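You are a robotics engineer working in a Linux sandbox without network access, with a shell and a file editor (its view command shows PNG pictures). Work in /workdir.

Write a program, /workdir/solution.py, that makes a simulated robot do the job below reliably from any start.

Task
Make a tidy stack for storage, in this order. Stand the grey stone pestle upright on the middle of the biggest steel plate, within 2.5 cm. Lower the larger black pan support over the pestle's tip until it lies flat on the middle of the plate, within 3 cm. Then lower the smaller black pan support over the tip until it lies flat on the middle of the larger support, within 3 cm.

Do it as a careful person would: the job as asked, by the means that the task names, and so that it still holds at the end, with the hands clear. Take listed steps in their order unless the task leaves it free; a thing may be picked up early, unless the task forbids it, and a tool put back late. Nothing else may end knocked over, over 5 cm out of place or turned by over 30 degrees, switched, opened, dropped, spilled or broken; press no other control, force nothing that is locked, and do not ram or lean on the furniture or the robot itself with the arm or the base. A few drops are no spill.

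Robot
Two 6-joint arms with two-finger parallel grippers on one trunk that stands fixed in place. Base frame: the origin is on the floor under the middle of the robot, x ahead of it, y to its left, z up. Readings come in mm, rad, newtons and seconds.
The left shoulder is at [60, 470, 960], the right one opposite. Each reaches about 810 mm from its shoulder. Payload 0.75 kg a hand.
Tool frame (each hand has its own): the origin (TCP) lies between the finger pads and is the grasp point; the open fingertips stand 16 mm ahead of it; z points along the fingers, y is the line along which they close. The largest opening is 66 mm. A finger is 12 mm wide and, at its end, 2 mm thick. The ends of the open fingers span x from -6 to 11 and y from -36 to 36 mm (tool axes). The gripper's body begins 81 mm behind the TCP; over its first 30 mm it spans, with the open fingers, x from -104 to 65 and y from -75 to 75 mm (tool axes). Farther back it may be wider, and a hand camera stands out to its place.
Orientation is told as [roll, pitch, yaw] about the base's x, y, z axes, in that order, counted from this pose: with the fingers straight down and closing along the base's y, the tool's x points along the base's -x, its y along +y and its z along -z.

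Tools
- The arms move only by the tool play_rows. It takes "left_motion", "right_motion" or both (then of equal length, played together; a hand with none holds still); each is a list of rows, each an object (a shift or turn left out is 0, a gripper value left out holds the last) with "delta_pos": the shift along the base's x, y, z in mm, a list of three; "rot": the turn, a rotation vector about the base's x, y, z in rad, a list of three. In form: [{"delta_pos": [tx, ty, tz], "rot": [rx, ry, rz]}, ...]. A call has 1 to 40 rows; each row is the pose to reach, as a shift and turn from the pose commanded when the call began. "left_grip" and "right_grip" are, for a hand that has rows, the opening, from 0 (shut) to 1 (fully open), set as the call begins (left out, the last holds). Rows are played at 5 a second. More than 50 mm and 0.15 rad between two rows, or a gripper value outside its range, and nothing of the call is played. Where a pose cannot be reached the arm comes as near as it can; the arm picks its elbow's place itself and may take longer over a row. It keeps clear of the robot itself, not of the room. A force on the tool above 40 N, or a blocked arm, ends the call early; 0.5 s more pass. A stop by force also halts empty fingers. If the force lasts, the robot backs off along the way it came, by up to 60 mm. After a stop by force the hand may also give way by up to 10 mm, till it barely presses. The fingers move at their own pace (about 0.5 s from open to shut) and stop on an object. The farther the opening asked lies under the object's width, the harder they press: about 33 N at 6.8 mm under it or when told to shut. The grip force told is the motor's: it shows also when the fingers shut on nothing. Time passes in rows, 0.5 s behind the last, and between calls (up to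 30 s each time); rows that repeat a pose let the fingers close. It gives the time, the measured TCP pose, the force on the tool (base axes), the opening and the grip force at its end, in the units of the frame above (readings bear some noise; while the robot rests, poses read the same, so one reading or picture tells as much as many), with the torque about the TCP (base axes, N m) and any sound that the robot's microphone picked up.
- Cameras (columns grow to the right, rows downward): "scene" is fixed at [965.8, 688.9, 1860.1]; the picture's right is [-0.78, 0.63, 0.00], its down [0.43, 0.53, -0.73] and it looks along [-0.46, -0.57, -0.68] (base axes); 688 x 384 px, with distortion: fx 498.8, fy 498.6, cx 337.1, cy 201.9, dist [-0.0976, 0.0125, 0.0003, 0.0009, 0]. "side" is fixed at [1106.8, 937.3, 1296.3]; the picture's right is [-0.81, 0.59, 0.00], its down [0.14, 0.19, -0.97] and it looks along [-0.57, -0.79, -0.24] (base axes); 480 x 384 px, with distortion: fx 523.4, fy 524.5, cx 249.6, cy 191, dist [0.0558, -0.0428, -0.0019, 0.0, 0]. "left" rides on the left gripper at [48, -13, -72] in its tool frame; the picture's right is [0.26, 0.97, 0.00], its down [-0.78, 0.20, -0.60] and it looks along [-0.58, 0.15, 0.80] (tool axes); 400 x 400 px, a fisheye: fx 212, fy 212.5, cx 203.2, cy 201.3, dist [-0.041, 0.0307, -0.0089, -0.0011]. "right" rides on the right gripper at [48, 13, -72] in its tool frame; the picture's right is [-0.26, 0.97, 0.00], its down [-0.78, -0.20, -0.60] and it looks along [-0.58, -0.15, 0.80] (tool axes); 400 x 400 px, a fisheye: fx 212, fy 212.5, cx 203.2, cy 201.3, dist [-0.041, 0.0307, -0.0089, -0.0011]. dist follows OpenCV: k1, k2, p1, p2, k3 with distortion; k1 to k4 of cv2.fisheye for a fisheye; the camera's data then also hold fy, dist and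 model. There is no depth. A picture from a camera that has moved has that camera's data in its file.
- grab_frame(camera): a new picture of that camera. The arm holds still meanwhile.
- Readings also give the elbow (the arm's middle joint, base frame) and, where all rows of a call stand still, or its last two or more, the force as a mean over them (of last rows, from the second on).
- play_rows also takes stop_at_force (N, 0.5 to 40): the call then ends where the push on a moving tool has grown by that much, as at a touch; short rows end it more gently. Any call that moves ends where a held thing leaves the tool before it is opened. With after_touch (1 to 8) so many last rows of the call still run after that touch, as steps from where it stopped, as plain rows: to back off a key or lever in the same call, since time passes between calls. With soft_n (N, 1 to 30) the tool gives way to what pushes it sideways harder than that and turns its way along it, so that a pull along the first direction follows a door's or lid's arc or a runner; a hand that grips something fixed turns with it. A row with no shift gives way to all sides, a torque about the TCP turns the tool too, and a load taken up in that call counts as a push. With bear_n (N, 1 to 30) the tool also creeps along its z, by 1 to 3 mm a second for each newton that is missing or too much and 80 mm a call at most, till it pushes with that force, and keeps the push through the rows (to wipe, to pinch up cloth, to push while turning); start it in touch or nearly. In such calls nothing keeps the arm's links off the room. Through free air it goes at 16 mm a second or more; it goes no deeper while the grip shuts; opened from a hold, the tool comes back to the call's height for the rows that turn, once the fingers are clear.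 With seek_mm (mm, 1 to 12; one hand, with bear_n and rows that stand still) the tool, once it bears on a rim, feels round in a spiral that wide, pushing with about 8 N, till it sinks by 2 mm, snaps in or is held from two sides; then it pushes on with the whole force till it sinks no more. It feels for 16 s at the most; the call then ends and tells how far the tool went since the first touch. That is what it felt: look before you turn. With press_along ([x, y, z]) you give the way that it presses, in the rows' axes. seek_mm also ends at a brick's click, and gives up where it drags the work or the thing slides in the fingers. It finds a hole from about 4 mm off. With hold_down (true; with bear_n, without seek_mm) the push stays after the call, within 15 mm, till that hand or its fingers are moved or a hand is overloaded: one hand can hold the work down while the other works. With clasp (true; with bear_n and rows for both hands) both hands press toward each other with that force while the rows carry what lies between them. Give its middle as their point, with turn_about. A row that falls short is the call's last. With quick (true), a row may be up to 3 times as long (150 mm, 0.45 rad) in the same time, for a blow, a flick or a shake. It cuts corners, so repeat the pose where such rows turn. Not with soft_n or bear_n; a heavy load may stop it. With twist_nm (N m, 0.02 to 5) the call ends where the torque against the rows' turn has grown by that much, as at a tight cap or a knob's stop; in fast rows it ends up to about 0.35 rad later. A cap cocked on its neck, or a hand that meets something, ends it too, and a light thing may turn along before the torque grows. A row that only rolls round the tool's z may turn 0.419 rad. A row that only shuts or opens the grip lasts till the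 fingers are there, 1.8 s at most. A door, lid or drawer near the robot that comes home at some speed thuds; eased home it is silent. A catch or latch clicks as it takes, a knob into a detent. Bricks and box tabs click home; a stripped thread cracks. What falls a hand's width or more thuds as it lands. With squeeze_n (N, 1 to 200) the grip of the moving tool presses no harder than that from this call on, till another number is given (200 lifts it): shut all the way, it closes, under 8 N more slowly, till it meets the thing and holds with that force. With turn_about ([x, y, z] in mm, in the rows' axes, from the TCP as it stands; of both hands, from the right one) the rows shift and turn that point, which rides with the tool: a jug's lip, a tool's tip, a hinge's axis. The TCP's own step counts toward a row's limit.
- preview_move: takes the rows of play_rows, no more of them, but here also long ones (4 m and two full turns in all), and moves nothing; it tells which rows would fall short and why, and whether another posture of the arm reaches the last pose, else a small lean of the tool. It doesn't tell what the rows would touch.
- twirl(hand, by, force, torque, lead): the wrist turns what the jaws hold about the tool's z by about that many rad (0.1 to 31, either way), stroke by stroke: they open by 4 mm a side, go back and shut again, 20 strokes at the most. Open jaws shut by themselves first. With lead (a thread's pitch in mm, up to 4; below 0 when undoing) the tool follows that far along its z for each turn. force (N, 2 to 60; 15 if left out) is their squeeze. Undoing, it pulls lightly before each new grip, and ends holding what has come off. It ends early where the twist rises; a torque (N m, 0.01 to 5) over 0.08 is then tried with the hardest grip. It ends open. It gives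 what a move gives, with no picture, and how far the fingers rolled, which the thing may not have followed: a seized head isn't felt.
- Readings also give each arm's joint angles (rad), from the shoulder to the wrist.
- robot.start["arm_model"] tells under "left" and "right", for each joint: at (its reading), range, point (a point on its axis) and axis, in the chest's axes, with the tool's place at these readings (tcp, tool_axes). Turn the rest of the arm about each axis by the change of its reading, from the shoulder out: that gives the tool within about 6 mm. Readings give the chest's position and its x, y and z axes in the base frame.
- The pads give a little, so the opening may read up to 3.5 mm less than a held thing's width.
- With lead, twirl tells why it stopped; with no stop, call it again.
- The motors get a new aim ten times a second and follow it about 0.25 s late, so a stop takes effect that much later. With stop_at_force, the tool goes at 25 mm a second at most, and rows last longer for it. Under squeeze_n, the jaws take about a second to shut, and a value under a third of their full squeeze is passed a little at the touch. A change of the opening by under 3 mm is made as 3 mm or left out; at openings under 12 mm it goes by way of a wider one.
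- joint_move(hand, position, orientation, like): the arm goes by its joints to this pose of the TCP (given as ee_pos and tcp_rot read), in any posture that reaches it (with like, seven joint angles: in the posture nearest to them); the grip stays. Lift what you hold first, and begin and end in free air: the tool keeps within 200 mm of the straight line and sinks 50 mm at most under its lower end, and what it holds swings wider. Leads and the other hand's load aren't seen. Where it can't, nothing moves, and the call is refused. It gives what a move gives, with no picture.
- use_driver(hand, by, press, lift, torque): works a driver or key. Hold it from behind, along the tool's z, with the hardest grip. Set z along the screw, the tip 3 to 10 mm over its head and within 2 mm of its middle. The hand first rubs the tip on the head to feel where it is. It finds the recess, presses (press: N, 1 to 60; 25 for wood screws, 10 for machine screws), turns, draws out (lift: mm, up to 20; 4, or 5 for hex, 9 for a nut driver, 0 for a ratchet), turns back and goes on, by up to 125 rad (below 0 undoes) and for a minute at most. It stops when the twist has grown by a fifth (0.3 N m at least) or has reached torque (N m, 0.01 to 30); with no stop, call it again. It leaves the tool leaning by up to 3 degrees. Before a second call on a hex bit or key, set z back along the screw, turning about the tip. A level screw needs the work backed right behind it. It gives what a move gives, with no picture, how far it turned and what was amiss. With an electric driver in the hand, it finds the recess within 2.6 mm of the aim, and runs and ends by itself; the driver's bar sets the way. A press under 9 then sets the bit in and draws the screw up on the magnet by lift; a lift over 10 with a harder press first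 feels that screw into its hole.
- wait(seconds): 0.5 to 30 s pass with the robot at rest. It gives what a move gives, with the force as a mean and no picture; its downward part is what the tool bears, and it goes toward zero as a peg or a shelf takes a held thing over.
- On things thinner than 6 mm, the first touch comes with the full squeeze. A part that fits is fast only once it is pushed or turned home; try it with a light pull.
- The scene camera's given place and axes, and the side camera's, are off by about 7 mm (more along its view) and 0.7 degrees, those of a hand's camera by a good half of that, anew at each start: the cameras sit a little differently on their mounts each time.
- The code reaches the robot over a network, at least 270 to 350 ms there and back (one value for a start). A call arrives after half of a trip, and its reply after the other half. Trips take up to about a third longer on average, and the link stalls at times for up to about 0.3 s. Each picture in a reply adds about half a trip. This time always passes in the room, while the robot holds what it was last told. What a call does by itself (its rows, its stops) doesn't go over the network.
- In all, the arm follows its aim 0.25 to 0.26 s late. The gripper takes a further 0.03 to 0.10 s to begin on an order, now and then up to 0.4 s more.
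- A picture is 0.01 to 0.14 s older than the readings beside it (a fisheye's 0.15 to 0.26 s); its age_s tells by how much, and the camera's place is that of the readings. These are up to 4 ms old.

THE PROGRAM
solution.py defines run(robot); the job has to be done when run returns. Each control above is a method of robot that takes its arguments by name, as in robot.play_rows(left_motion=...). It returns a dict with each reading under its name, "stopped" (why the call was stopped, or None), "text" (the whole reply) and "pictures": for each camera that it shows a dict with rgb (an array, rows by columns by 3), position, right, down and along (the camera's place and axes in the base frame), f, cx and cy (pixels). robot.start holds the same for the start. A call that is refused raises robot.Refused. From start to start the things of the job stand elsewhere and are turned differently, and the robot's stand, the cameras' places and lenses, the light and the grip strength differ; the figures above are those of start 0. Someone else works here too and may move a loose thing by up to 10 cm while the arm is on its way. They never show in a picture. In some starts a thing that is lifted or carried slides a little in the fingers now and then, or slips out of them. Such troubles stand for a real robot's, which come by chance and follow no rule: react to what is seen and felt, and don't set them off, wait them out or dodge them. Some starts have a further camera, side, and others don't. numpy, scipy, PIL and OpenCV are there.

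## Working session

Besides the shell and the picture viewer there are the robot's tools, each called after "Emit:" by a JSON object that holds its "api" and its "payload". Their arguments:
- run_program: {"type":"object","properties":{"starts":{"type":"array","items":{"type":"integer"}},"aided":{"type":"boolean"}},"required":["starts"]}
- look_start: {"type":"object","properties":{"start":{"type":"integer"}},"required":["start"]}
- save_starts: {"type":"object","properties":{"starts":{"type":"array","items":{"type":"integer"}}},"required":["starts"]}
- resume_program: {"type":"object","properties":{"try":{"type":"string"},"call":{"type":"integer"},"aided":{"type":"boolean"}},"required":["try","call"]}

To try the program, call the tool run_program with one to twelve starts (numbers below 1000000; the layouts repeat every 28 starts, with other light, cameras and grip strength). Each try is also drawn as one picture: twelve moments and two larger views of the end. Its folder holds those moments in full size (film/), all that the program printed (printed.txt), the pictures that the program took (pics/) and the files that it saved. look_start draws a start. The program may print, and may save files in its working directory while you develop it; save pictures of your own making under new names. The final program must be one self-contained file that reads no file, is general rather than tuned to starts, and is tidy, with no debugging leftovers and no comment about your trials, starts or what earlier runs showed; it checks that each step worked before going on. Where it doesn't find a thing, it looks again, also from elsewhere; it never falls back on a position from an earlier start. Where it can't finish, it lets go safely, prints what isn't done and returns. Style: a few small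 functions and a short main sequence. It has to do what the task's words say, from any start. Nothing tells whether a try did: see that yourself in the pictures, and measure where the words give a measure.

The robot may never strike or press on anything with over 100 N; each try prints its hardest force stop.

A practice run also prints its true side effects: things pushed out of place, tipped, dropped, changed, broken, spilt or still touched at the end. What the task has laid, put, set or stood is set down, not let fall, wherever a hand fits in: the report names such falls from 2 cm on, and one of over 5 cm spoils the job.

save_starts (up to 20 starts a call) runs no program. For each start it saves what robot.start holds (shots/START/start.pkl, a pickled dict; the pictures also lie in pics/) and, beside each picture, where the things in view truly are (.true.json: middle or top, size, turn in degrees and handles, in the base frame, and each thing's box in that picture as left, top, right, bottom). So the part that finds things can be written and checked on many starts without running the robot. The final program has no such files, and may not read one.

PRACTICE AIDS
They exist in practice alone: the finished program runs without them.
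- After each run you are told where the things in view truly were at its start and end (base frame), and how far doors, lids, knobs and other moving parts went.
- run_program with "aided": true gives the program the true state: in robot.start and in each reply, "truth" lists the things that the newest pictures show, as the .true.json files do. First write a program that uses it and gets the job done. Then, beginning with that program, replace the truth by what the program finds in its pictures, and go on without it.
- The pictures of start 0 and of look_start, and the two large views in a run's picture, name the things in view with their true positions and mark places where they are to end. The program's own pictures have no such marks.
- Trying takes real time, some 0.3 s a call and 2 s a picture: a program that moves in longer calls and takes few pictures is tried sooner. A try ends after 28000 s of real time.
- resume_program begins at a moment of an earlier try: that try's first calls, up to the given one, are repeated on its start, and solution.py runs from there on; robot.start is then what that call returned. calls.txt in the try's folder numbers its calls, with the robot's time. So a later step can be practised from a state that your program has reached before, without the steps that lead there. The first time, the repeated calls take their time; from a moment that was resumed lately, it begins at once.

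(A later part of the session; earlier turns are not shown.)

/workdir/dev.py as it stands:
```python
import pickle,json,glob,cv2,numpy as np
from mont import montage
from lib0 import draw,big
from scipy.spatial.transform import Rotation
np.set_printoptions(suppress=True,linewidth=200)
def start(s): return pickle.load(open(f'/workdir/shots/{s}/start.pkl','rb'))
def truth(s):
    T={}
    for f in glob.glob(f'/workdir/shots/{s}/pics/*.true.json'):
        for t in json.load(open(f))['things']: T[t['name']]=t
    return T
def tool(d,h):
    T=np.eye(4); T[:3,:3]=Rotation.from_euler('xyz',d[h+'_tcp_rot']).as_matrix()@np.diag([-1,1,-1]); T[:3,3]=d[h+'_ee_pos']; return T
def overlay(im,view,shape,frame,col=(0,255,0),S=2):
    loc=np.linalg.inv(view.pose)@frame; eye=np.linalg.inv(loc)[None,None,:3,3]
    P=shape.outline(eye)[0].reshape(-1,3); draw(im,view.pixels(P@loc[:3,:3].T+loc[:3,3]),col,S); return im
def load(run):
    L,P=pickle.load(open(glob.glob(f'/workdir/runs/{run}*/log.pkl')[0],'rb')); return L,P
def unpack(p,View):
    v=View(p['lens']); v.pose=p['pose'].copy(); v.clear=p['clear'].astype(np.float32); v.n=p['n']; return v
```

```bash
cd /workdir && cat p_dev.py mk.sh summ.py pv.py show.py raw.py pl.py; ls runs | tail -30
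```

```text
# ======== development logging (not part of the final program) ========
import pickle as _pickle, time as _time, traceback as _tb
np.set_printoptions(suppress=True, linewidth=220, precision=1)
_LOG = []
_NAMES = {'stone pestle': PESTLE, 'steel dinner plate': PLATE, 'middle pan support': LARGE, 'near pan support': SMALL}
_TRUTH = {}
_N = [0]
def _truth(reply):
    for t in reply.get('truth', None) or []:
        if t['name'] in _NAMES: _TRUTH[_NAMES[t['name']].name] = (t, _N[0])
class _Proxy:
    def __init__(s, r):
        s._r = r; s.start = r.start; s.Refused = r.Refused; _truth(r.start)
    def __getattr__(s, name):
        def call(**kw):
            rep = getattr(s._r, name)(**kw); _N[0] += 1; _truth(rep)
            _LOG.append(('call', _N[0], name, kw, {k: v for k, v in rep.items() if k != 'pictures'}))
            if name == 'play_rows':
                for h in ('left', 'right'):
                    if h + '_motion' in kw:
                        last = kw[h + '_motion'][-1]
                        print(f"[{_N[0]}] t={rep['time_s']} {h} n={len(kw[h+'_motion'])} d={np.array(last['delta_pos'])} r={np.degrees(last['rot'])} -> {rep[h+'_ee_pos']} F={rep[h+'_contact_force']} w={rep[h+'_width']} gf={rep[h+'_grasp_force']} q={np.degrees(rep[h+'_joint angles'])[[0,4,5,6]].round()}",
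                              {k: v for k, v in kw.items() if 'motion' not in k} or '', rep['stopped'] or '', 'OUT-OF-REACH' * ('out of reach' in rep['text']),
                              [l for l in rep['text'].split('\n') if 'sound' in l or 'heard' in l] or '')
            return rep
        return call
_View_init = View.__init__
def _vi(s, picture):
    _View_init(s, picture); s.n = _N[0] + 1e-3 * (len(_LOG) == 0)
View.__init__ = _vi
def _pack(v): return dict(n=v.n, lens=v.lens, pose=v.pose.copy(), clear=v.clear > 0)
_PACKS = {}
def _note(kind, views, shape, guess, res):
    f, r = res[:2]; name = getattr(shape, 'name', 'fingers'); s = ''
    if name in _TRUTH:
        t, n = _TRUTH[name]; hh = t['size'][2] / 2 if t['tilt'] < 3 else {'pestle': 76, 'plate': 12}.get(name, 18.5)
        s = f" | true{t['centre']} tilt {t['tilt']} yaw {t['yaw']} err {carry(f, hh * UP[None])[0] - t['centre']}" + (' (old)' if n != _N[0] else '')
    print(f"      {kind} {name} r={r:.2f} at {f[:3,3]} tilt {np.degrees(f[:2,2])} yaw {bearing(f[:3,0]):.0f}", '' if guess is None else f"moved {between(guess, f)}", s)
    for v in views: _PACKS[id(v), v.n] = _pack(v)
    _LOG.append((kind, _N[0], name, [(id(v), v.n) for v in views], None if guess is None else guess.copy(), f.copy(), r, _TRUTH.get(name)))
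_fit, _search, _locate, _depth = fit, search, locate, [0]
def fit(views, shape, guess, *a, **k):
    res = _fit(views, shape, guess, *a, **k)
    if not _depth[0]: _note('fit', views, shape, guess, res)
    return res
def search(views, shape, *a, **k):
    _depth[0] += 1; res = _search(views, shape, *a, **k); _depth[0] -= 1
    _note('search', views, shape, None, res)
    return res
def locate(view, chart, *a, **k):
    p = view.pose.copy(); res = _locate(view, chart, *a, **k)
    print(f"   [{_N[0]}] locate n={len(res[0])} {between(p, view.pose)} cam z={view.pose[2,3]-COUNTER:.0f}")
    _PACKS[id(view), view.n] = _pack(view); _LOG.append(('locate', _N[0], (id(view), view.n), p, len(res[0]), dict(_TRUTH))); _PACKS['chart'] = chart
    return res
_run = run
def run(robot):
    try:
        _run(_Proxy(robot))
    except Exception:
        _tb.print_exc()
    finally:
        print('cpu', _time.process_time())
        _pickle.dump((_LOG, _PACKS), open('log.pkl', 'wb'))
#!/bin/sh
cd /workdir
cat p_see.py p_move.py > clean.py
if [ "$1" = clean ]; then cp clean.py solution.py; else cat clean.py p_dev.py > solution.py; fi
python3 -c "import solution"
import glob,pickle,sys,re
from dev import *; from clean import *
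np.set_printoptions(precision=1,suppress=True)
NM={'pestle':'stone pestle','larger support':'middle pan support','smaller support':'near pan support','plate':'steel dinner plate'}
for pat in sys.argv[1:]:
  for f in sorted(glob.glob(f'runs/{pat}*/log.pkl')):
    L,P=pickle.load(open(f,'rb')); print('==',f)
    fg=[e for e in L if e[0]=='fit' and e[2]=='fingers']
    mount={h:inv(e[5])@P[e[3][0]]['pose'] for h,e in zip(('left','right'),fg)}
    last=None; held=None; prevT={}; fmax=0
    for i,e in enumerate(L):
        if e[0]=='fit' and len(e[3])==1: last=e
        if e[0]=='call':
            T={t['name']:t for t in e[4].get('truth') or []}
            if e[2]=='play_rows':
                h='left' if 'left_motion' in e[3] else 'right'
                F=norm(e[4][h+'_contact_force']); k=F*np.sin(e[4][h+'_joint angles'][3]); fmax=max(fmax,k)
                g=e[3].get(h+'_grip')
                if g==0 and held is None:
                    t=P[last[3][0]]['pose']@inv(mount[h]); G=inv(last[5])@t; pad=carry(G,PAD[None])[0]
                    hd=bearing(G[:3,2]); q=round(hd/90)*90 if last[2]!='pestle' else hd
                    pad=pose(turn=-q*UP)[:3,:3]@pad
                    held=last[2]; print(f" [{e[1]}] grip {held} {h} pad={pad} dh={hd-q:.0f} pitch={np.degrees(np.arccos(-G[2,2])):.0f} roll={np.degrees(G[2,1]):.0f} w={e[4][h+'_width']} gf={e[4][h+'_grasp_force']}")
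                if e[4]['stopped']: print(f"   [{e[1]}] STOP {e[4]['stopped'][:70]}", {k:T[NM[held]][k] for k in('centre','tilt')} if held and NM[held] in T else '')
                if g==1 and held:
                    a,b=prevT.get(NM[held]),T.get(NM[held])
                    if a and b: print(f"   [{e[1]}] release {a['centre']} tilt {a['tilt']} -> {b['centre']} tilt {b['tilt']}")
                    held=None
            prevT=T
    print('  max F*sin(elbow)',round(fmax,1))
import glob,pickle,sys
from dev import *; from clean import *
SH={s.name:s for s in(PESTLE,PLATE,LARGE,SMALL)}
np.set_printoptions(precision=2)
for pat in sys.argv[1:]:
  for f in sorted(glob.glob(f'runs/{pat}*/log.pkl')):
    L,P=pickle.load(open(f,'rb')); print('==',f)
    for e in L:
        if e[0]=='fit' and e[2] in SH and len(e[3])==3 and e[6]<0.3:
            vs=[unpack(P[k],View) for k in e[3]]
            m=np.array([v.match(SH[e[2]],e[5][None],1.2) for v in vs])[...,0]
            print(e[1],e[2],round(e[6],2),'z',e[5][2,3].round(),'per view',m[:,0]/(m[:,1]+1e-6),'seen',m[:,1])
import sys; from dev import *; from clean import *
run=sys.argv[1]; lo,hi=int(sys.argv[2]),int(sys.argv[3]); cols=int(sys.argv[4]) if len(sys.argv)>4 else 4; S=float(sys.argv[5]) if len(sys.argv)>5 else 1
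L,P=load(run); SH={s.name:s for s in(PESTLE,PLATE,LARGE,SMALL)}
ims=[];labs=[]
for k,p in P.items():
    if k=='chart' or not lo<=p['n']<=hi: continue
    v=unpack(p,View); im=cv2.resize(np.ascontiguousarray(v.lens['rgb'][...,::-1]),None,fx=2,fy=2,interpolation=cv2.INTER_CUBIC); lab=str(v.n)
    for e in L:
        if e[0] in('fit','search') and k in e[3] and e[2] in SH:
            overlay(im,v,SH[e[2]],e[5]); lab+=f' {e[2][:5]} {e[6]:.2f}'
    if v.lens['model']=='fisheye': im=im[::-1,::-1]
    else: im=cv2.resize(im,(800,446))
    ims.append(cv2.resize(im,None,fx=S/2,fy=S/2,interpolation=cv2.INTER_AREA)); labs.append(lab)
montage(ims,cols,'v/show.png',1,labels=labs)
import sys; from dev import *
L,P=load(sys.argv[1]); ns=[int(a) for a in sys.argv[2].split(',')]; cols=int(sys.argv[3]); S=float(sys.argv[4])
ims=[];labs=[]
for n in ns:
  for k,p in P.items():
    if k=='chart' or p['n']!=n: continue
    im=p['lens']['rgb'][...,::-1]
    if p['lens']['model']=='fisheye': im=im[::-1,::-1][70:370,20:380]
    else: im=cv2.resize(im,(360,201))
    im=(255*(im/255.)**0.65).astype('uint8')
    ims.append(cv2.resize(im,None,fx=S,fy=S,interpolation=cv2.INTER_CUBIC)); labs.append(str(n))
montage(ims,cols,'v/a.png',1,labels=labs)
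import sys; from dev import *; from clean import *
import types
NM={'stone pestle': PESTLE, 'steel dinner plate': PLATE, 'middle pan support': LARGE, 'near pan support': SMALL}
CL=[(600,-390,32,70),(700,-230,104,89),(660,235,90,40),(650,490,68,86)]
def mkarm(side):
    a=Arm.__new__(Arm); a.side=side; a.sign=1 if side=='left' else -1; a.shoulder=np.array([60,470*a.sign,960]); return a
def wr(arm,tool):
    wrist = backed(tool, 200)[:3, 3] - arm.shoulder; reach = norm(wrist)
    slope = np.degrees(np.arcsin(wrist[2] / reach) - np.arccos(min(reach / 606, 1)))
    down, side, al = tool[:3, 2] @ aim(wrist, bearing(wrist), 90 + slope)[:3, :3]
    return reach, np.degrees(np.arctan2(side,down)), np.degrees(np.arccos(al))
def clut(tool):
    c=carry(tool,np.vstack([HAND,[[0,40,0],[0,-40,0]]])); return min(np.maximum(np.hypot(c[:,0]-x,c[:,1]-y)-r,c[:,2]-860-h).min() for x,y,r,h in CL)
rng=np.random.default_rng(1); J=float(sys.argv[1])
for s in range(28):
    T=truth(s); k=types.SimpleNamespace(arms=[mkarm('left'),mkarm('right')],places={})
    for n,sh in NM.items():
        c=np.array(T[n]['centre'][:2])+(J*level(rng.uniform(0,360))[:2] if sh is not PLATE else 0)
        k.places[sh]=pose((*c,860),(T[n]['yaw']+45)*UP)
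    out=f'{s:2d}'
    for th in ORDER:
        arm,grip,goal=plan(k,th); t=k.places[th]@grip; e=goal@grip; D=descent(th,goal,grip); ab=D[0]; e=min(D,key=lambda t:wr(arm,t)[2])
        a=wr(arm,t); b=wr(arm,e); c=wr(arm,ab)
        out+=f" |{arm.side[0]} h{bearing(t[:3,2]):4.0f} r{a[0]:3.0f} j{a[1]:4.0f},{a[2]:2.0f} c{crowding(k,th,t)-(bearing(t[:3,2])/70)**2:3.1f} {min(99,clut(t)):2.0f}>h{bearing(e[:3,2]):3.0f} j{b[1]:4.0f},{b[2]:2.0f} r{c[0]:3.0f} {min(99,clut(e)):2.0f}"
        k.places[th]=goal
    print(out)
003_start0
004_start0
005_start0
006_start0
007_start0
008_start0
009_start0
010_start0
011_start0
012_start0
013_start0
014_start0
015_start1
015_start2
015_start3
015_start4
015_start5
015_start6
016_start10
016_start13
016_start17
016_start18
016_start19
016_start20
016_start22
016_start24
016_start5
016_start7
016_start8
016_start9
```

```bash
cd /workdir && grep -v "^      \|^   \[" runs/016_start7/printed.txt | sed -n 28,50p | cut -c1-260; echo; awk '/^\[5[0-8]\]/,/^\[60\]/' runs/016_start7/printed.txt | head -30 | cut -c1-260
```

```text
[56] t=135.9 right n=12 d=[  0.   0. 115.] r=[0. 0. 0.] -> [331.3, -305.7, 999.6] F=[2.9, 0.3, -15.5] w=9.7 gf=15.8 q=[ 59. -77.  49. 110.]    
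[57] t=137.4 right n=3 d=[0. 0. 0.] r=[0. 0. 0.] -> [331.1, -305.3, 1000.6] F=[0.6, 4.3, -11.9] w=9.7 gf=33.0 q=[ 59. -77.  49. 110.] {'squeeze_n': 200, 'right_grip': 0}   
[58] t=140.2 right n=11 d=[  1.3  -0.4 124.6] r=[  0.2 -11.2   0.2] -> [337.3, -302.7, 1095.3] F=[2.1, -0.2, -1.1] w=0.0 gf=25.8 q=[ 61. -76.  56.  97.]  stopped in row 7 (right hand): the held thing left the tool; the commanded pose is now the measured one  [
Setback: stopped in row 7 (right hand): the held thing left the tool; the commanded pose is now the measured one
[59] t=142.0 right n=3 d=[0. 0. 0.] r=[0. 0. 0.] -> [337.3, -302.7, 1095.3] F=[1.7, -1.1, -1.7] w=65.9 gf=0.0 q=[ 61. -76.  56.  97.] {'squeeze_n': 200, 'right_grip': 1}   
[60] t=147.5 right n=23 d=[-24.9  35.9  24.9] r=[-27.8  55.3  51.1] -> [311.7, -268.8, 1120.5] F=[-9.4, -7.0, -9.8] w=65.9 gf=0.1 q=[ 35.   6.  92. -19.]    
[64] t=164.1 left n=10 d=[ -8.4  -5.5 -22.9] r=[ 0.3  1.4 32.8] -> [321.1, 273.5, 1119.7] F=[10.3, -6.2, 8.7] w=65.5 gf=0.1 q=[39. -3. 91. 19.]    
[65] t=167.2 right n=11 d=[ 7.7 -7.4  3. ] r=[ -3.5  -3.6 -35.6] -> [321.0, -274.7, 1120.6] F=[-3.4, -3.1, -6.9] w=65.9 gf=0.0 q=[40. -6. 91. 20.]    
[69] t=183.8 left n=19 d=[-3.   1.5  1.2] r=[ -0.1   0.5 -64.6] -> [313.2, 277.1, 1123.9] F=[-9.4, 4.3, -9.2] w=65.5 gf=0.0 q=[ 32.   9.  95. -51.]    
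[70] t=188.4 right n=19 d=[-1.8 -0.4  4.7] r=[ 2.2  0.2 64.8] -> [318.2, -274.8, 1128.8] F=[-6.7, -2.4, -4.1] w=65.9 gf=0.1 q=[ 31.  10.  94. -52.]    
Setback: the larger support is not in sight
[74] t=202.9 left n=9 d=[ 3.8 -4.2 -2.6] r=[-0.2 -0.9 29.4] -> [321.2, 269.9, 1116.2] F=[11.8, -6.7, 8.1] w=65.5 gf=0.0 q=[ 35.   4.  90. -20.]    
[75] t=205.8 right n=10 d=[ 1.9 -1.  -5.3] r=[ -3.4  -0.5 -29.9] -> [323.1, -274.5, 1120.0] F=[6.2, 3.8, 5.8] w=65.9 gf=0.1 q=[ 36.   1.  91. -19.]    
[79] t=222.7 left n=11 d=[-2.4  4.   5.6] r=[-0.2 -0.2 35.7] -> [317.6, 273.8, 1120.3] F=[5.0, -3.6, -0.9] w=65.5 gf=0.1 q=[39. -4. 91. 20.]    
[80] t=225.7 right n=11 d=[-2.9 -1.2  4.6] r=[  1.2  -1.9 -35.3] -> [320.0, -274.8, 1121.7] F=[1.9, 1.0, -3.8] w=65.9 gf=0.1 q=[41. -7. 91. 21.]    
[84] t=242.3 left n=19 d=[ 0.3  1.4 -0.3] r=[  0.2   1.3 -65. ] -> [315.3, 277.0, 1127.0] F=[-8.8, 4.0, -10.5] w=65.5 gf=0.0 q=[ 31.   9.  96. -51.]    
[85] t=247.0 right n=19 d=[-0.6 -0.7  4.1] r=[ 2.5  1.1 65.3] -> [315.7, -277.7, 1130.9] F=[-9.7, -3.9, -9.5] w=65.9 gf=0.1 q=[ 30.  10.  94. -52.]    
Setback: the larger support is not in sight
[89] t=262.0 left n=9 d=[ 2.1 -4.1 -5.7] r=[-0.2 -1.1 29.1] -> [321.8, 271.9, 1117.0] F=[10.7, -6.4, 8.5] w=65.5 gf=0.0 q=[ 35.   4.  91. -20.]    
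[90] t=264.7 right n=9 d=[ 4.   1.6 -8.1] r=[ -3.9  -0.9 -29.7] -> [323.1, -275.4, 1122.6] F=[6.3, 3.8, 6.8] w=65.9 gf=0.1 q=[ 36.   1.  91. -19.]    
[94] t=280.2 left n=11 d=[-3.1  2.2  4.8] r=[-0.5 -0.4 35.6] -> [319.3, 273.0, 1120.2] F=[7.0, -3.6, 0.1] w=65.5 gf=0.0 q=[39. -3. 90. 19.]    
[95] t=283.2 right n=11 d=[-3.1 -0.   2.3] r=[  1.2  -1.3 -35.3] -> [321.0, -274.2, 1122.1] F=[2.2, 1.3, -2.7] w=65.9 gf=0.0 q=[40. -6. 91. 20.]    
[99] t=300.1 left n=19 d=[-1.   2.1  0. ] r=[  0.5   1.3 -64.8] -> [313.5, 278.5, 1126.1] F=[-7.2, 3.6, -5.9] w=65.5 gf=0.0 q=[ 31.   9.  95. -51.]    

[50] t=122.2 right n=8 d=[ 16.8  -0.7 -62.8] r=[0.2 1.6 1.8] -> [333.2, -302.9, 890.6] F=[1.6, 3.7, 6.4] w=65.9 gf=0.1 q=[  59. -108.   52.  155.]    
[51] t=123.4 right n=2 d=[ 0.4 -2.3  1.6] r=[-0.1  0.1 -0.1] -> [333.3, -307.1, 889.1] F=[1.9, 7.6, -1.8] w=65.9 gf=0.0 q=[  59. -108.   52.  155.]    
[52] t=124.7 right n=2 d=[0.3 1.9 3.1] r=[ 0.4 -0.1  0.1] -> [332.7, -307.7, 887.9] F=[0.0, 7.8, -11.1] w=65.9 gf=0.1 q=[  59. -108.   51.  154.]    
[53] t=125.9 right n=2 d=[0.9 2.5 4.3] r=[ 1.1 -0.5 -0.1] -> [333.1, -306.6, 891.6] F=[1.6, 2.6, -12.3] w=65.9 gf=0.0 q=[  59. -108.   51.  155.]    
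   [54] locate n=0 [0. 0. 0. 0. 0. 0.] cam z=27
      fit larger support r=0.29 at [ 398.4 -310.9  856.2] tilt [-0.  0.] yaw 88 moved [-0.1 -0.6 -2.5 -0.  -0.   0.4]  | true[398.0, -315.0, 878.0] tilt 0 yaw -46.0 err [ 0.4  4.1 -3.3]
      search larger support r=0.12 at [ 357.7 -296.8  859.6] tilt [0. 0.] yaw 82   | true[398.0, -315.0, 878.0] tilt 0 yaw -46.0 err [-40.3  18.2   0.1]
[55] t=132.7 right n=7 d=[0. 0. 0.] r=[0. 0. 0.] -> [332.7, -305.7, 892.5] F=[1.8, 7.3, -2.6] w=9.7 gf=20.3 q=[  59. -108.   51.  155.] {'squeeze_n': 18, 'right_grip': 0}   
[56] t=135.9 right n=12 d=[  0.   0. 115.] r=[0. 0. 0.] -> [331.3, -305.7, 999.6] F=[2.9, 0.3, -15.5] w=9.7 gf=15.8 q=[ 59. -77.  49. 110.]    
[57] t=137.4 right n=3 d=[0. 0. 0.] r=[0. 0. 0.] -> [331.1, -305.3, 1000.6] F=[0.6, 4.3, -11.9] w=9.7 gf=33.0 q=[ 59. -77.  49. 110.] {'squeeze_n': 200, 'right_grip': 0}   
[58] t=140.2 right n=11 d=[  1.3  -0.4 124.6] r=[  0.2 -11.2   0.2] -> [337.3, -302.7, 1095.3] F=[2.1, -0.2, -1.1] w=0.0 gf=25.8 q=[ 61. -76.  56.  97.]  stopped in row 7 (right hand): the held thing left the tool; the commanded pose is now the measured one  [
Setback: stopped in row 7 (right hand): the held thing left the tool; the commanded pose is now the measured one
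[59] t=142.0 right n=3 d=[0. 0. 0.] r=[0. 0. 0.] -> [337.3, -302.7, 1095.3] F=[1.7, -1.1, -1.7] w=65.9 gf=0.0 q=[ 61. -76.  56.  97.] {'squeeze_n': 200, 'right_grip': 1}   
[60] t=147.5 right n=23 d=[-24.9  35.9  24.9] r=[-27.8  55.3  51.1] -> [311.7, -268.8, 1120.5] F=[-9.4, -7.0, -9.8] w=65.9 gf=0.1 q=[ 35.   6.  92. -19.]    
```

```bash
cd /workdir && python3 summ.py 016_start7 016_start19 016_start13 016_start17 016_start22 016_start8 015_start2 2>&1 | cut -c1-220
```

```text
== runs/016_start7/log.pkl
 [18] grip pestle left pad=[  0.   -0.2 100.3] dh=0 pitch=60 roll=0 w=29.5 gf=32.3
   [39] release [567.0, 9.0, 940.0] tilt 1 -> [568.0, 10.0, 940.0] tilt 0
 [55] grip larger support right pad=[-53.3  -0.5  32.9] dh=-0 pitch=62 roll=-0 w=9.7 gf=20.3
   [58] STOP stopped in row 7 (right hand): the held thing left the tool; the comma {'centre': [250.0, -357.0, 62.0], 'tilt': 31}
   [59] release [250.0, -357.0, 62.0] tilt 31 -> [246.0, -365.0, 18.0] tilt 0
  max F*sin(elbow) 22.2
== runs/016_start19/log.pkl
 [21] grip pestle left pad=[ -0.7  -0.2 103.8] dh=0 pitch=60 roll=-0 w=29.2 gf=32.9
   [42] release [571.0, -38.0, 946.0] tilt 1 -> [569.0, -38.0, 940.0] tilt 1
 [55] grip larger support right pad=[-51.6  -1.   29. ] dh=0 pitch=62 roll=-0 w=9.7 gf=16.8
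   [58] STOP stopped in row 8 (right hand): the held thing left the tool; the comma {'centre': [365.0, -335.0, 878.0], 'tilt': 0}
   [59] release [365.0, -335.0, 878.0] tilt 0 -> [365.0, -335.0, 878.0] tilt 0
 [71] grip larger support right pad=[-53.4   0.1  31. ] dh=0 pitch=62 roll=0 w=9.7 gf=16.3
   [97] release [571.0, -37.0, 882.0] tilt 0 -> [571.0, -37.0, 882.0] tilt 0
 [115] grip smaller support left pad=[-47.1   0.4  29.5] dh=1 pitch=62 roll=1 w=9.7 gf=15.8
   [146] release [569.0, -39.0, 916.0] tilt 2 -> [569.0, -39.0, 914.0] tilt 0
  max F*sin(elbow) 26.1
== runs/016_start13/log.pkl
 [16] grip pestle left pad=[  1.5  -0.6 101.2] dh=0 pitch=60 roll=0 w=29.5 gf=23.0
   [17] STOP stopped in row 10 (left hand): the held thing left the tool; the comma {'centre': [504.0, 199.0, 936.0], 'tilt': 1}
   [18] release [504.0, 199.0, 936.0] tilt 1 -> [506.0, 199.0, 936.0] tilt 0
 [33] grip pestle left pad=[  0.8  -0.9 100.3] dh=0 pitch=60 roll=-0 w=29.8 gf=23.2
   [34] STOP stopped in row 10 (left hand): the held thing left the tool; the comma {'centre': [503.0, 207.0, 936.0], 'tilt': 1}
   [35] release [503.0, 207.0, 936.0] tilt 1 -> [558.0, 302.0, 878.0] tilt 92
  max F*sin(elbow) 19.3
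== runs/016_start17/log.pkl
 [16] grip pestle left pad=[  2.3   0.1 101.1] dh=0 pitch=60 roll=0 w=29.4 gf=32.8
   [36] release [569.0, 63.0, 944.0] tilt 2 -> [566.0, 62.0, 940.0] tilt 0
 [49] grip larger support right pad=[-52.3  -1.   28.9] dh=-0 pitch=62 roll=0 w=9.6 gf=20.7
   [79] release [567.0, 64.0, 883.0] tilt 0 -> [567.0, 64.0, 882.0] tilt 0
 [93] grip smaller support left pad=[-45.9  -0.3  31.4] dh=-0 pitch=62 roll=-0 w=9.9 gf=16.6
   [94] STOP stopped in row 8 (left hand): the held thing left the tool; the comman {'centre': [415.0, 397.0, 878.0], 'tilt': 0}
   [95] release [415.0, 397.0, 878.0] tilt 0 -> [415.0, 397.0, 878.0] tilt 0
 [108] grip smaller support left pad=[-45.5  -0.   30.7] dh=0 pitch=62 roll=-0 w=9.6 gf=20.5
   [109] STOP stopped in row 8 (left hand): the held thing left the tool; the comman {'centre': [404.0, 396.0, 878.0], 'tilt': 0}
   [110] release [404.0, 396.0, 878.0] tilt 0 -> [404.0, 396.0, 878.0] tilt 0
 [123] grip smaller support left pad=[-45.9   0.3  32.2] dh=0 pitch=62 roll=-0 w=9.9 gf=20.1
   [149] release [566.0, 63.0, 914.0] tilt 0 -> [566.0, 63.0, 914.0] tilt 0
  max F*sin(elbow) 24.5
== runs/016_start22/log.pkl
 [23] grip pestle right pad=[-0.7 -0.9 97.3] dh=0 pitch=60 roll=-1 w=29.9 gf=23.6
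   [46] release [569.0, -40.0, 940.0] tilt 1 -> [569.0, -40.0, 940.0] tilt 0
 [59] grip larger support right pad=[-52.6   1.6  33. ] dh=-0 pitch=62 roll=-0 w=9.8 gf=15.3
   [81] release [399.0, -440.0, 878.0] tilt 0 -> [399.0, -440.0, 878.0] tilt 0
 [94] grip larger support right pad=[-51.8   1.4  33. ] dh=0 pitch=62 roll=-0 w=9.8 gf=14.9
   [116] release [395.0, -436.0, 878.0] tilt 0 -> [395.0, -436.0, 878.0] tilt 0
 [129] grip larger support right pad=[-54.2   0.8  33.2] dh=0 pitch=62 roll=-0 w=9.8 gf=14.9
   [165] release [578.0, -46.0, 882.0] tilt 0 -> [576.0, -47.0, 882.0] tilt 0
 [180] grip smaller support left pad=[-47.2   1.4  32.1] dh=1 pitch=62 roll=-0 w=9.8 gf=15.8
   [208] release [556.0, -45.0, 914.0] tilt 0 -> [556.0, -45.0, 914.0] tilt 0
  max F*sin(elbow) 27.0
== runs/016_start8/log.pkl
 [22] grip pestle left pad=[ 0.2  1.1 99.3] dh=0 pitch=60 roll=0 w=29.3 gf=28.6
   [44] release [565.0, 8.0, 945.0] tilt 3 -> [562.0, 9.0, 940.0] tilt 0
 [58] grip larger support right pad=[-52.3   0.7  29. ] dh=0 pitch=62 roll=-0 w=9.7 gf=17.7
   [85] release [565.0, 9.0, 882.0] tilt 0 -> [565.0, 9.0, 882.0] tilt 0
 [102] grip smaller support left pad=[-45.9  -0.1  29.2] dh=-0 pitch=62 roll=1 w=9.7 gf=17.8
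   [128] release [431.0, 378.0, 878.0] tilt 0 -> [431.0, 378.0, 878.0] tilt 0
 [166] grip smaller support left pad=[-47.5  -1.2  31.2] dh=0 pitch=62 roll=-0 w=9.7 gf=18.2
   [197] release [563.0, 13.0, 916.0] tilt 2 -> [563.0, 13.0, 914.0] tilt 0
  max F*sin(elbow) 21.5
== runs/015_start2/log.pkl
 [20] grip pestle left pad=[ -1.8   0.3 114.6] dh=0 pitch=57 roll=-0 w=27.6 gf=33.2
   [21] STOP stopped in row 8 (left hand): the held thing left the tool; the comman {'centre': [377.0, 123.0, 936.0], 'tilt': 0}
   [22] release [377.0, 123.0, 936.0] tilt 0 -> [377.0, 123.0, 936.0] tilt 0
 [39] grip pestle left pad=[  0.1  -0.1 116.9] dh=0 pitch=57 roll=0 w=27.3 gf=33.0
   [60] release [569.0, 10.0, 943.0] tilt 1 -> [568.0, 11.0, 940.0] tilt 0
 [73] grip larger support right pad=[-51.2  -0.3  35. ] dh=0 pitch=62 roll=0 w=9.8 gf=16.7
   [74] STOP stopped in row 8 (right hand): the held thing left the tool; the comma {'centre': [425.0, -371.0, 878.0], 'tilt': 0}
   [75] release [425.0, -371.0, 878.0] tilt 0 -> [425.0, -371.0, 878.0] tilt 0
 [88] grip larger support right pad=[-50.3  -0.1  34.3] dh=0 pitch=62 roll=1 w=9.8 gf=20.7
   [89] STOP stopped in row 8 (right hand): the held thing left the tool; the comma {'centre': [415.0, -372.0, 878.0], 'tilt': 0}
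   [90] release [415.0, -372.0, 878.0] tilt 0 -> [415.0, -372.0, 878.0] tilt 0
 [103] grip larger support right pad=[-51.4   0.6  34.2] dh=0 pitch=62 roll=1 w=9.8 gf=20.2
   [130] release [565.0, 12.0, 882.0] tilt 0 -> [566.0, 12.0, 882.0] tilt 0
 [144] grip smaller support left pad=[-46.    1.4  31.8] dh=1 pitch=62 roll=-0 w=9.8 gf=19.9
   [170] release [567.0, 13.0, 914.0] tilt 0 -> [567.0, 13.0, 914.0] tilt 0
  max F*sin(elbow) 25.3
```

```bash
cd /workdir && cat > tr.py <<'E'
import sys,pickle,numpy as np
np.set_printoptions(precision=1,suppress=True)
run,lo,hi=sys.argv[1],int(sys.argv[2]),int(sys.argv[3]); names=sys.argv[4].split(',')
L,P=pickle.load(open(f'runs/{run}/log.pkl','rb'))
for e in L:
    if e[0]=='call' and lo<=e[1]<=hi and e[2]=='play_rows':
        h='left' if 'left_motion' in e[3] else 'right'; r=e[4]; last=e[3][h+'_motion'][-1]
        T=[(t['name'][:6],t['centre'],t['tilt'],t['yaw']) for t in r.get('truth') or [] if any(n in t['name'] for n in names)]
        print(e[1],h[0],len(e[3][h+'_motion']),np.array(last['delta_pos']),np.degrees(last['rot']),'->',r[h+'_ee_pos'],'F',r[h+'_contact_force'],'w',r[h+'_width'],'gf',r[h+'_grasp_force'],*T,(r['stopped'] or '')[:30])
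E
python3 tr.py 016_start7 55 59 middle; python3 tr.py 016_start19 55 59 middle; python3 tr.py 016_start19 71 78 middle; python3 tr.py 016_start17 93 95 near;  python3 tr.py 016_start17 123 128 near; python3 tr.py 016_start17 49 54 middle; python3 tr.py 016_start22 59 64 middle; grep -h "^\[58\]" runs/016_start7/printed.txt runs/016_start19/printed.txt | cut -c250-
```

```text
55 r 7 [0. 0. 0.] [0. 0. 0.] -> [332.7, -305.7, 892.5] F [1.8, 7.3, -2.6] w 9.7 gf 20.3 ('middle', [398.0, -315.0, 879.0], 0, -46.0) 
56 r 12 [  0.   0. 115.] [0. 0. 0.] -> [331.3, -305.7, 999.6] F [2.9, 0.3, -15.5] w 9.7 gf 15.8 ('middle', [381.0, -316.0, 958.0], 31, -51.0) 
57 r 3 [0. 0. 0.] [0. 0. 0.] -> [331.1, -305.3, 1000.6] F [0.6, 4.3, -11.9] w 9.7 gf 33.0 ('middle', [381.0, -315.0, 959.0], 31, -51.0) 
58 r 11 [  1.3  -0.4 124.6] [  0.2 -11.2   0.2] -> [337.3, -302.7, 1095.3] F [2.1, -0.2, -1.1] w 0.0 gf 25.8 ('middle', [250.0, -357.0, 62.0], 31, -81.0) stopped in row 7 (right hand):
59 r 3 [0. 0. 0.] [0. 0. 0.] -> [337.3, -302.7, 1095.3] F [1.7, -1.1, -1.7] w 65.9 gf 0.0 ('middle', [246.0, -365.0, 18.0], 0, -83.0) 
93 l 7 [0. 0. 0.] [0. 0. 0.] -> [389.3, 369.4, 890.0] F [-0.1, -2.6, 5.9] w 9.9 gf 16.6 ('near p', [429.0, 405.0, 878.0], 0, -91.0) 
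94 l 12 [  0.   0. 115.] [0. 0. 0.] -> [387.9, 371.8, 968.3] F [-2.2, 2.0, 0.1] w 0.0 gf 14.1 ('near p', [415.0, 397.0, 878.0], 0, -89.0) stopped in row 8 (left hand): 
95 l 3 [0. 0. 0.] [0. 0. 0.] -> [387.9, 371.9, 968.3] F [2.3, -0.2, -0.3] w 66.0 gf 0.1 ('near p', [415.0, 397.0, 878.0], 0, -89.0) 
123 l 7 [0. 0. 0.] [0. 0. 0.] -> [364.8, 360.4, 890.1] F [-0.9, 0.7, 4.2] w 9.9 gf 20.1 ('near p', [403.0, 397.0, 878.0], 0, -89.0) 
124 l 12 [  0.   0. 115.] [0. 0. 0.] -> [363.8, 361.2, 991.5] F [1.2, 0.4, -14.0] w 9.9 gf 16.0 ('near p', [394.0, 392.0, 961.0], 28, -85.0) 
125 l 3 [0. 0. 0.] [0. 0. 0.] -> [364.0, 360.9, 992.3] F [2.9, -1.5, -13.1] w 9.6 gf 32.8 ('near p', [394.0, 391.0, 962.0], 28, -85.0) 
126 l 11 [  0.6  -0.7 132.2] [ 6.1 -8.3 -0.2] -> [367.7, 355.8, 1121.3] F [2.2, -2.0, -12.0] w 9.6 gf 32.8 ('near p', [401.0, 389.0, 1098.0], 18, -87.0) 
49 r 7 [0. 0. 0.] [0. 0. 0.] -> [421.9, -204.7, 897.4] F [-2.6, -1.9, 5.3] w 9.6 gf 20.7 ('middle', [446.0, -247.0, 878.0], 0, -12.0) 
50 r 12 [  0.   0. 115.] [0. 0. 0.] -> [421.6, -203.5, 984.8] F [-0.4, -2.0, -13.9] w 9.9 gf 16.6 ('middle', [442.0, -241.0, 950.0], 22, -10.0) 
51 r 3 [0. 0. 0.] [0. 0. 0.] -> [422.0, -203.2, 985.9] F [-0.2, -1.0, -13.2] w 9.6 gf 32.8 ('middle', [442.0, -240.0, 951.0], 22, -10.0) 
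52 r 12 [ -0.3  -1.2 147.9] [-6.1 -8.   0. ] -> [427.9, -197.7, 1136.1] F [-2.3, -4.8, -13.6] w 9.6 gf 32.9 ('middle', [455.0, -237.0, 1114.0], 11, -10.0) 
59 r 7 [0. 0. 0.] [0. 0. 0.] -> [394.1, -507.0, 900.5] F [1.9, -1.2, 5.8] w 9.8 gf 15.3 ('middle', [402.0, -442.0, 878.0], 0, -153.0) 
60 r 12 [  0.   0. 115.] [0. 0. 0.] -> [392.8, -507.7, 999.6] F [0.7, -0.7, -13.1] w 9.8 gf 14.8 ('middle', [398.0, -455.0, 952.0], 30, -157.0) 
61 r 3 [0. 0. 0.] [0. 0. 0.] -> [392.9, -507.8, 1000.0] F [2.6, -1.6, -11.7] w 9.8 gf 23.9 ('middle', [398.0, -455.0, 952.0], 30, -157.0) 
62 r 11 [  1.1   0.5 133.9] [ 8.7 -5.5  0. ] -> [399.0, -510.6, 1131.3] F [2.0, 1.8, -13.6] w 9.8 gf 23.5 ('middle', [411.0, -453.0, 1088.0], 21, -156.0) 
ured one  ['heard: thud, thud']
ured one  Traceback (most recent call last):
  File "/workdir/tr.py", line 8, in <module>
    T=[(t['name'][:6],t['centre'],t['tilt'],t['yaw']) for t in r.get('truth') or [] if any(n in t['name'] for n in names)]
                                  ~^^^^^^^^
KeyError: 'tilt'
Traceback (most recent call last):
  File "/workdir/tr.py", line 8, in <module>
    T=[(t['name'][:6],t['centre'],t['tilt'],t['yaw']) for t in r.get('truth') or [] if any(n in t['name'] for n in names)]
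                                  ~^^^^^^^^
KeyError: 'tilt'
```

```bash
cd /workdir && ls runs/016_start7 runs/016_start7/film runs/016_start7/pics | head -60; sed -n 54,62p runs/016_start7/calls.txt | cut -c1-200
```

```text
runs/016_start7:
calls.txt
film
film.png
log.pkl
pics
printed.txt
solution.py

runs/016_start7/film:
00_0s.png
01_60s.png
02_95s.png
03_164s.png
04_242s.png
05_323s.png
06_425s.png
07_483s.png
08_555s.png
09_626s.png
10_704s.png
11_763s.png

runs/016_start7/pics:
000_left.json
000_left.png
000_right.json
000_right.png
000_scene.json
000_scene.png
000_side.json
000_side.png
004_scene.json
004_scene.png
005_left.json
005_left.png
006_right.json
006_right.png
007_scene.json
007_scene.png
008_left.json
008_left.png
009_right.json
009_right.png
012_left.json
012_left.png
014_left.json
014_left.png
017_left.json
017_left.png
021_left.json
021_left.png
026_scene.json
026_scene.png
027_left.json
027_left.png
028_right.json
028_right.png
031_scene.json
031_scene.png
54 126.3 s grab_frame
55 132.7 s play_rows
56 135.9 s play_rows
57 137.4 s play_rows
58 140.2 s play_rows
59 142.0 s play_rows
60 147.5 s play_rows
61 147.8 s grab_frame
62 148.4 s grab_frame
```

```bash
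cd /workdir && sed -i "s/t\['tilt'\],t\['yaw'\]/t.get('tilt'),t.get('yaw')/" tr.py; python3 tr.py 016_start19 55 59 "middle pan"; python3 tr.py 016_start19 71 78 "middle pan"; grep -h "heard" runs/01[456]*/printed.txt | cut -c1-30,180-420
```

```text
55 r 7 [0. 0. 0.] [0. 0. 0.] -> [347.0, -335.2, 889.3] F [-3.0, 2.1, 2.2] w 9.7 gf 16.8 ('middle', [401.0, -347.0, 878.0], 0, -64.0) 
56 r 12 [  0.   0. 115.] [0. 0. 0.] -> [344.9, -335.2, 992.2] F [2.9, 1.6, -14.9] w 9.7 gf 16.8 ('middle', [392.0, -349.0, 964.0], 24, -68.0) 
57 r 3 [0. 0. 0.] [0. 0. 0.] -> [345.0, -335.3, 993.1] F [1.8, -1.3, -12.8] w 9.7 gf 33.4 ('middle', [392.0, -349.0, 965.0], 24, -68.0) 
58 r 11 [  1.7   0.2 131.9] [ -2.3 -11.1   0.5] -> [350.6, -333.2, 1104.3] F [1.9, -1.9, -0.7] w 0.0 gf 25.6 ('middle', [365.0, -335.0, 878.0], 0, -66.0) stopped in row 8 (right hand):
59 r 3 [0. 0. 0.] [0. 0. 0.] -> [350.5, -333.2, 1104.3] F [1.3, -0.5, 1.0] w 66.1 gf 0.1 ('middle', [365.0, -335.0, 878.0], 0, -66.0) 
71 r 7 [0. 0. 0.] [0. 0. 0.] -> [309.9, -322.8, 890.9] F [-3.0, 0.5, 5.3] w 9.7 gf 16.3 ('middle', [364.0, -337.0, 879.0], 0, -66.0) 
72 r 12 [  0.   0. 115.] [0. 0. 0.] -> [307.5, -324.7, 993.4] F [2.8, 0.7, -14.4] w 9.7 gf 16.7 ('middle', [354.0, -340.0, 962.0], 25, -70.0) 
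73 r 3 [0. 0. 0.] [0. 0. 0.] -> [307.4, -324.8, 994.4] F [2.7, 0.1, -12.4] w 9.7 gf 32.9 ('middle', [354.0, -340.0, 963.0], 25, -70.0) 
74 r 11 [  2.2   2.1 130.7] [ -2.3 -10.5   0.7] -> [311.5, -319.0, 1123.1] F [3.4, 0.9, -12.7] w 9.7 gf 33.2 ('middle', [363.0, -337.0, 1102.0], 15, -68.0) 
78 r 25 [197.6 262.2   2.3] [-0.4 -0.1 32.2] -> [507.8, -58.5, 1123.4] F [-12.6, -16.4, -7.3] w 9.7 gf 32.3 ('middle', [559.0, -46.0, 1099.0], 17, -36.0) 
[73] t=170.3 right n=3 d=[0. 0thud']
[58] t=140.2 right n=11 d=[  1and): the held thing left the tool; the commanded pose is now the measured one  ['heard: thud, thud']
```

```bash
cd /workdir && python3 tr.py 016_start13 16 20 pestle; python3 tr.py 016_start13 33 37 pestle;  python3 tr.py 015_start2 20 24 pestle; python3 tr.py 015_start2 39 41 pestle; python3 summ.py 016_start5 015_start5 | cut -c1-200 | head -30; python3 - <<'E'
import pickle
for run,n in (('016_start19',58),('016_start13',34),('016_start13',35)):
    L,P=pickle.load(open(f'/workdir/runs/{run}/log.pkl','rb'))
    for e in L:
        if e[0]=='call' and e[1]==n: print(run,n,[l for l in e[4]['text'].split('\n') if not l.startswith(('left_','right_','chest'))][:8])
E
```

```text
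16 l 3 [0. 0. 0.] [0. 0. 0.] -> [509.7, 210.2, 964.6] F [-7.5, 6.9, 2.6] w 29.5 gf 23.0 ('stone ', [506.0, 196.0, 936.0], 1, 14.0) 
17 l 10 [ 0.  0. 75.] [0. 0. 0.] -> [511.3, 209.0, 1024.7] F [-2.0, 3.8, -2.1] w 0.0 gf 18.1 ('stone ', [504.0, 199.0, 936.0], 1, 16.0) stopped in row 10 (left hand):
18 l 3 [0. 0. 0.] [0. 0. 0.] -> [511.4, 209.1, 1024.7] F [2.8, -4.3, 2.6] w 65.7 gf 0.0 ('stone ', [506.0, 199.0, 936.0], 0, 16.0) 
19 l 10 [-59.8  -1.   51.3] [0. 0. 0.] -> [455.8, 205.2, 1068.7] F [10.7, -12.4, -1.0] w 65.7 gf 0.1 ('stone ', [506.0, 199.0, 936.0], 0, 16.0) 
20 l 3 [ 0.   0.  30.9] [0. 0. 0.] -> [455.2, 206.3, 1094.4] F [2.1, -1.1, -9.5] w 65.7 gf 0.2 ('stone ', [506.0, 199.0, 936.0], 0, 16.0) 
33 l 3 [0. 0. 0.] [0. 0. 0.] -> [508.5, 212.8, 963.5] F [-4.1, 3.0, 0.6] w 29.8 gf 23.2 ('stone ', [506.0, 199.0, 936.0], 1, 16.0) 
34 l 10 [ 0.  0. 75.] [0. 0. 0.] -> [509.7, 211.1, 1024.9] F [-2.3, 2.9, -2.6] w 0.0 gf 16.8 ('stone ', [503.0, 207.0, 936.0], 1, 11.0) stopped in row 10 (left hand):
35 l 3 [0. 0. 0.] [0. 0. 0.] -> [509.9, 211.1, 1025.1] F [3.0, -3.0, 1.9] w 66.0 gf 0.0 ('stone ', [558.0, 302.0, 878.0], 92, 178.0) 
36 l 10 [-60.2  -0.8  50.7] [0. 0. 0.] -> [452.5, 206.9, 1068.6] F [11.8, -12.8, -1.2] w 66.0 gf 0.1 ('stone ', [558.0, 302.0, 878.0], 92, 178.0) 
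37 l 3 [ 0.   0.  30.6] [0. 0. 0.] -> [451.3, 208.6, 1094.2] F [1.6, -0.4, -8.5] w 66.0 gf 0.0 ('stone ', [558.0, 302.0, 878.0], 92, 178.0) 
20 l 3 [0. 0. 0.] [0. 0. 0.] -> [370.9, 115.6, 982.5] F [1.9, 0.8, 1.5] w 27.6 gf 33.2 ('stone ', [378.0, 123.0, 936.0], 0, 140.0) 
21 l 8 [ 0.  0. 65.] [0. 0. 0.] -> [370.8, 114.7, 1035.7] F [-1.8, 2.8, -1.3] w 0.0 gf 26.3 ('stone ', [377.0, 123.0, 936.0], 0, 143.0) stopped in row 8 (left hand): 
22 l 3 [0. 0. 0.] [0. 0. 0.] -> [370.9, 114.7, 1035.9] F [-0.3, 4.0, -0.8] w 66.1 gf 0.1 ('stone ', [377.0, 123.0, 936.0], 0, 143.0) 
23 l 10 [-58.3  -0.8  53.7] [0. 0. 0.] -> [314.6, 111.4, 1079.2] F [2.0, -0.1, -8.2] w 66.1 gf 0.2 ('stone ', [377.0, 123.0, 936.0], 0, 143.0) 
24 l 17 [  4.1 152.5  46.3] [ 13.6  45.1 -36.5] -> [316.0, 266.4, 1140.6] F [-9.1, 5.6, -10.9] w 66.1 gf 0.0 ('stone ', [377.0, 123.0, 936.0], 0, 143.0) 
39 l 3 [0. 0. 0.] [0. 0. 0.] -> [370.8, 116.3, 984.2] F [2.3, -2.3, -0.3] w 27.3 gf 33.0 ('stone ', [377.0, 123.0, 936.0], 0, 143.0) 
40 l 8 [ 0.  0. 65.] [0. 0. 0.] -> [370.3, 115.5, 1033.2] F [0.2, -0.3, -12.9] w 27.3 gf 33.4 ('stone ', [376.0, 123.0, 984.0], 2, 142.0) 
41 l 3 [ 0.5  0.8 16. ] [-1.8 -1.3  0. ] -> [370.2, 115.8, 1047.3] F [3.1, -1.2, -12.1] w 27.3 gf 33.1 ('stone ', [376.0, 122.0, 999.0], 0, 142.0) 
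== runs/016_start5/log.pkl
 [16] grip pestle right pad=[  0.3   0.9 100.2] dh=0 pitch=60 roll=0 w=29.5 gf=21.9
   [38] release [619.0, -38.0, 940.0] tilt 0 -> [619.0, -38.0, 940.0] tilt 0
 [57] grip larger support right pad=[-53.1  -0.9  30. ] dh=-0 pitch=62 roll=-0 w=9.8 gf=18.4
   [85] release [620.0, -36.0, 882.0] tilt 0 -> [620.0, -36.0, 882.0] tilt 0
 [98] grip smaller support left pad=[-46.3   0.4  31.4] dh=0 pitch=62 roll=0 w=9.8 gf=17.6
   [127] release [616.0, -38.0, 914.0] tilt 0 -> [616.0, -38.0, 914.0] tilt 0
  max F*sin(elbow) 26.5
== runs/015_start5/log.pkl
 [20] grip pestle right pad=[ -1.8   1.8 113.8] dh=0 pitch=57 roll=0 w=27.5 gf=21.8
   [21] STOP stopped in row 8 (right hand): the held thing left the tool; the comma {'centre': [394.0, -19.0, 936.0], 'tilt': 0}
   [22] release [394.0, -19.0, 936.0] tilt 0 -> [394.0, -19.0, 936.0] tilt 0
 [40] grip pestle right pad=[ -0.1   0.3 113.4] dh=0 pitch=57 roll=-0 w=27.7 gf=22.2
   [58] STOP stopped in row 3 (right hand): the force on the tool passed its limit  {'centre': [618.0, -38.0, 940.0], 'tilt': 1}
   [60] STOP stopped in row 5 (right hand): the force on the tool passed its limit  {'centre': [604.0, -36.0, 959.0], 'tilt': 4}
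   [73] release [307.0, -579.0, 918.0] tilt 7 -> [288.0, -451.0, 18.0] tilt 92
  max F*sin(elbow) 24.6
016_start19 58 ['time_s: 136.4', "right joints allow a turn about the tool's z of: [1.222, -4.887]", 'stopped in row 8 (right hand): the held thing left the tool; the commanded pose is now the measured one']
016_start13 34 ['time_s: 94.5', "left joints allow a turn about the tool's z of: [4.538, -1.396]", 'stopped in row 10 (left hand): the held thing left the tool; the commanded pose is now the measured one']
016_start13 35 ['time_s: 96.3', "left joints allow a turn about the tool's z of: [4.538, -1.396]"]
```

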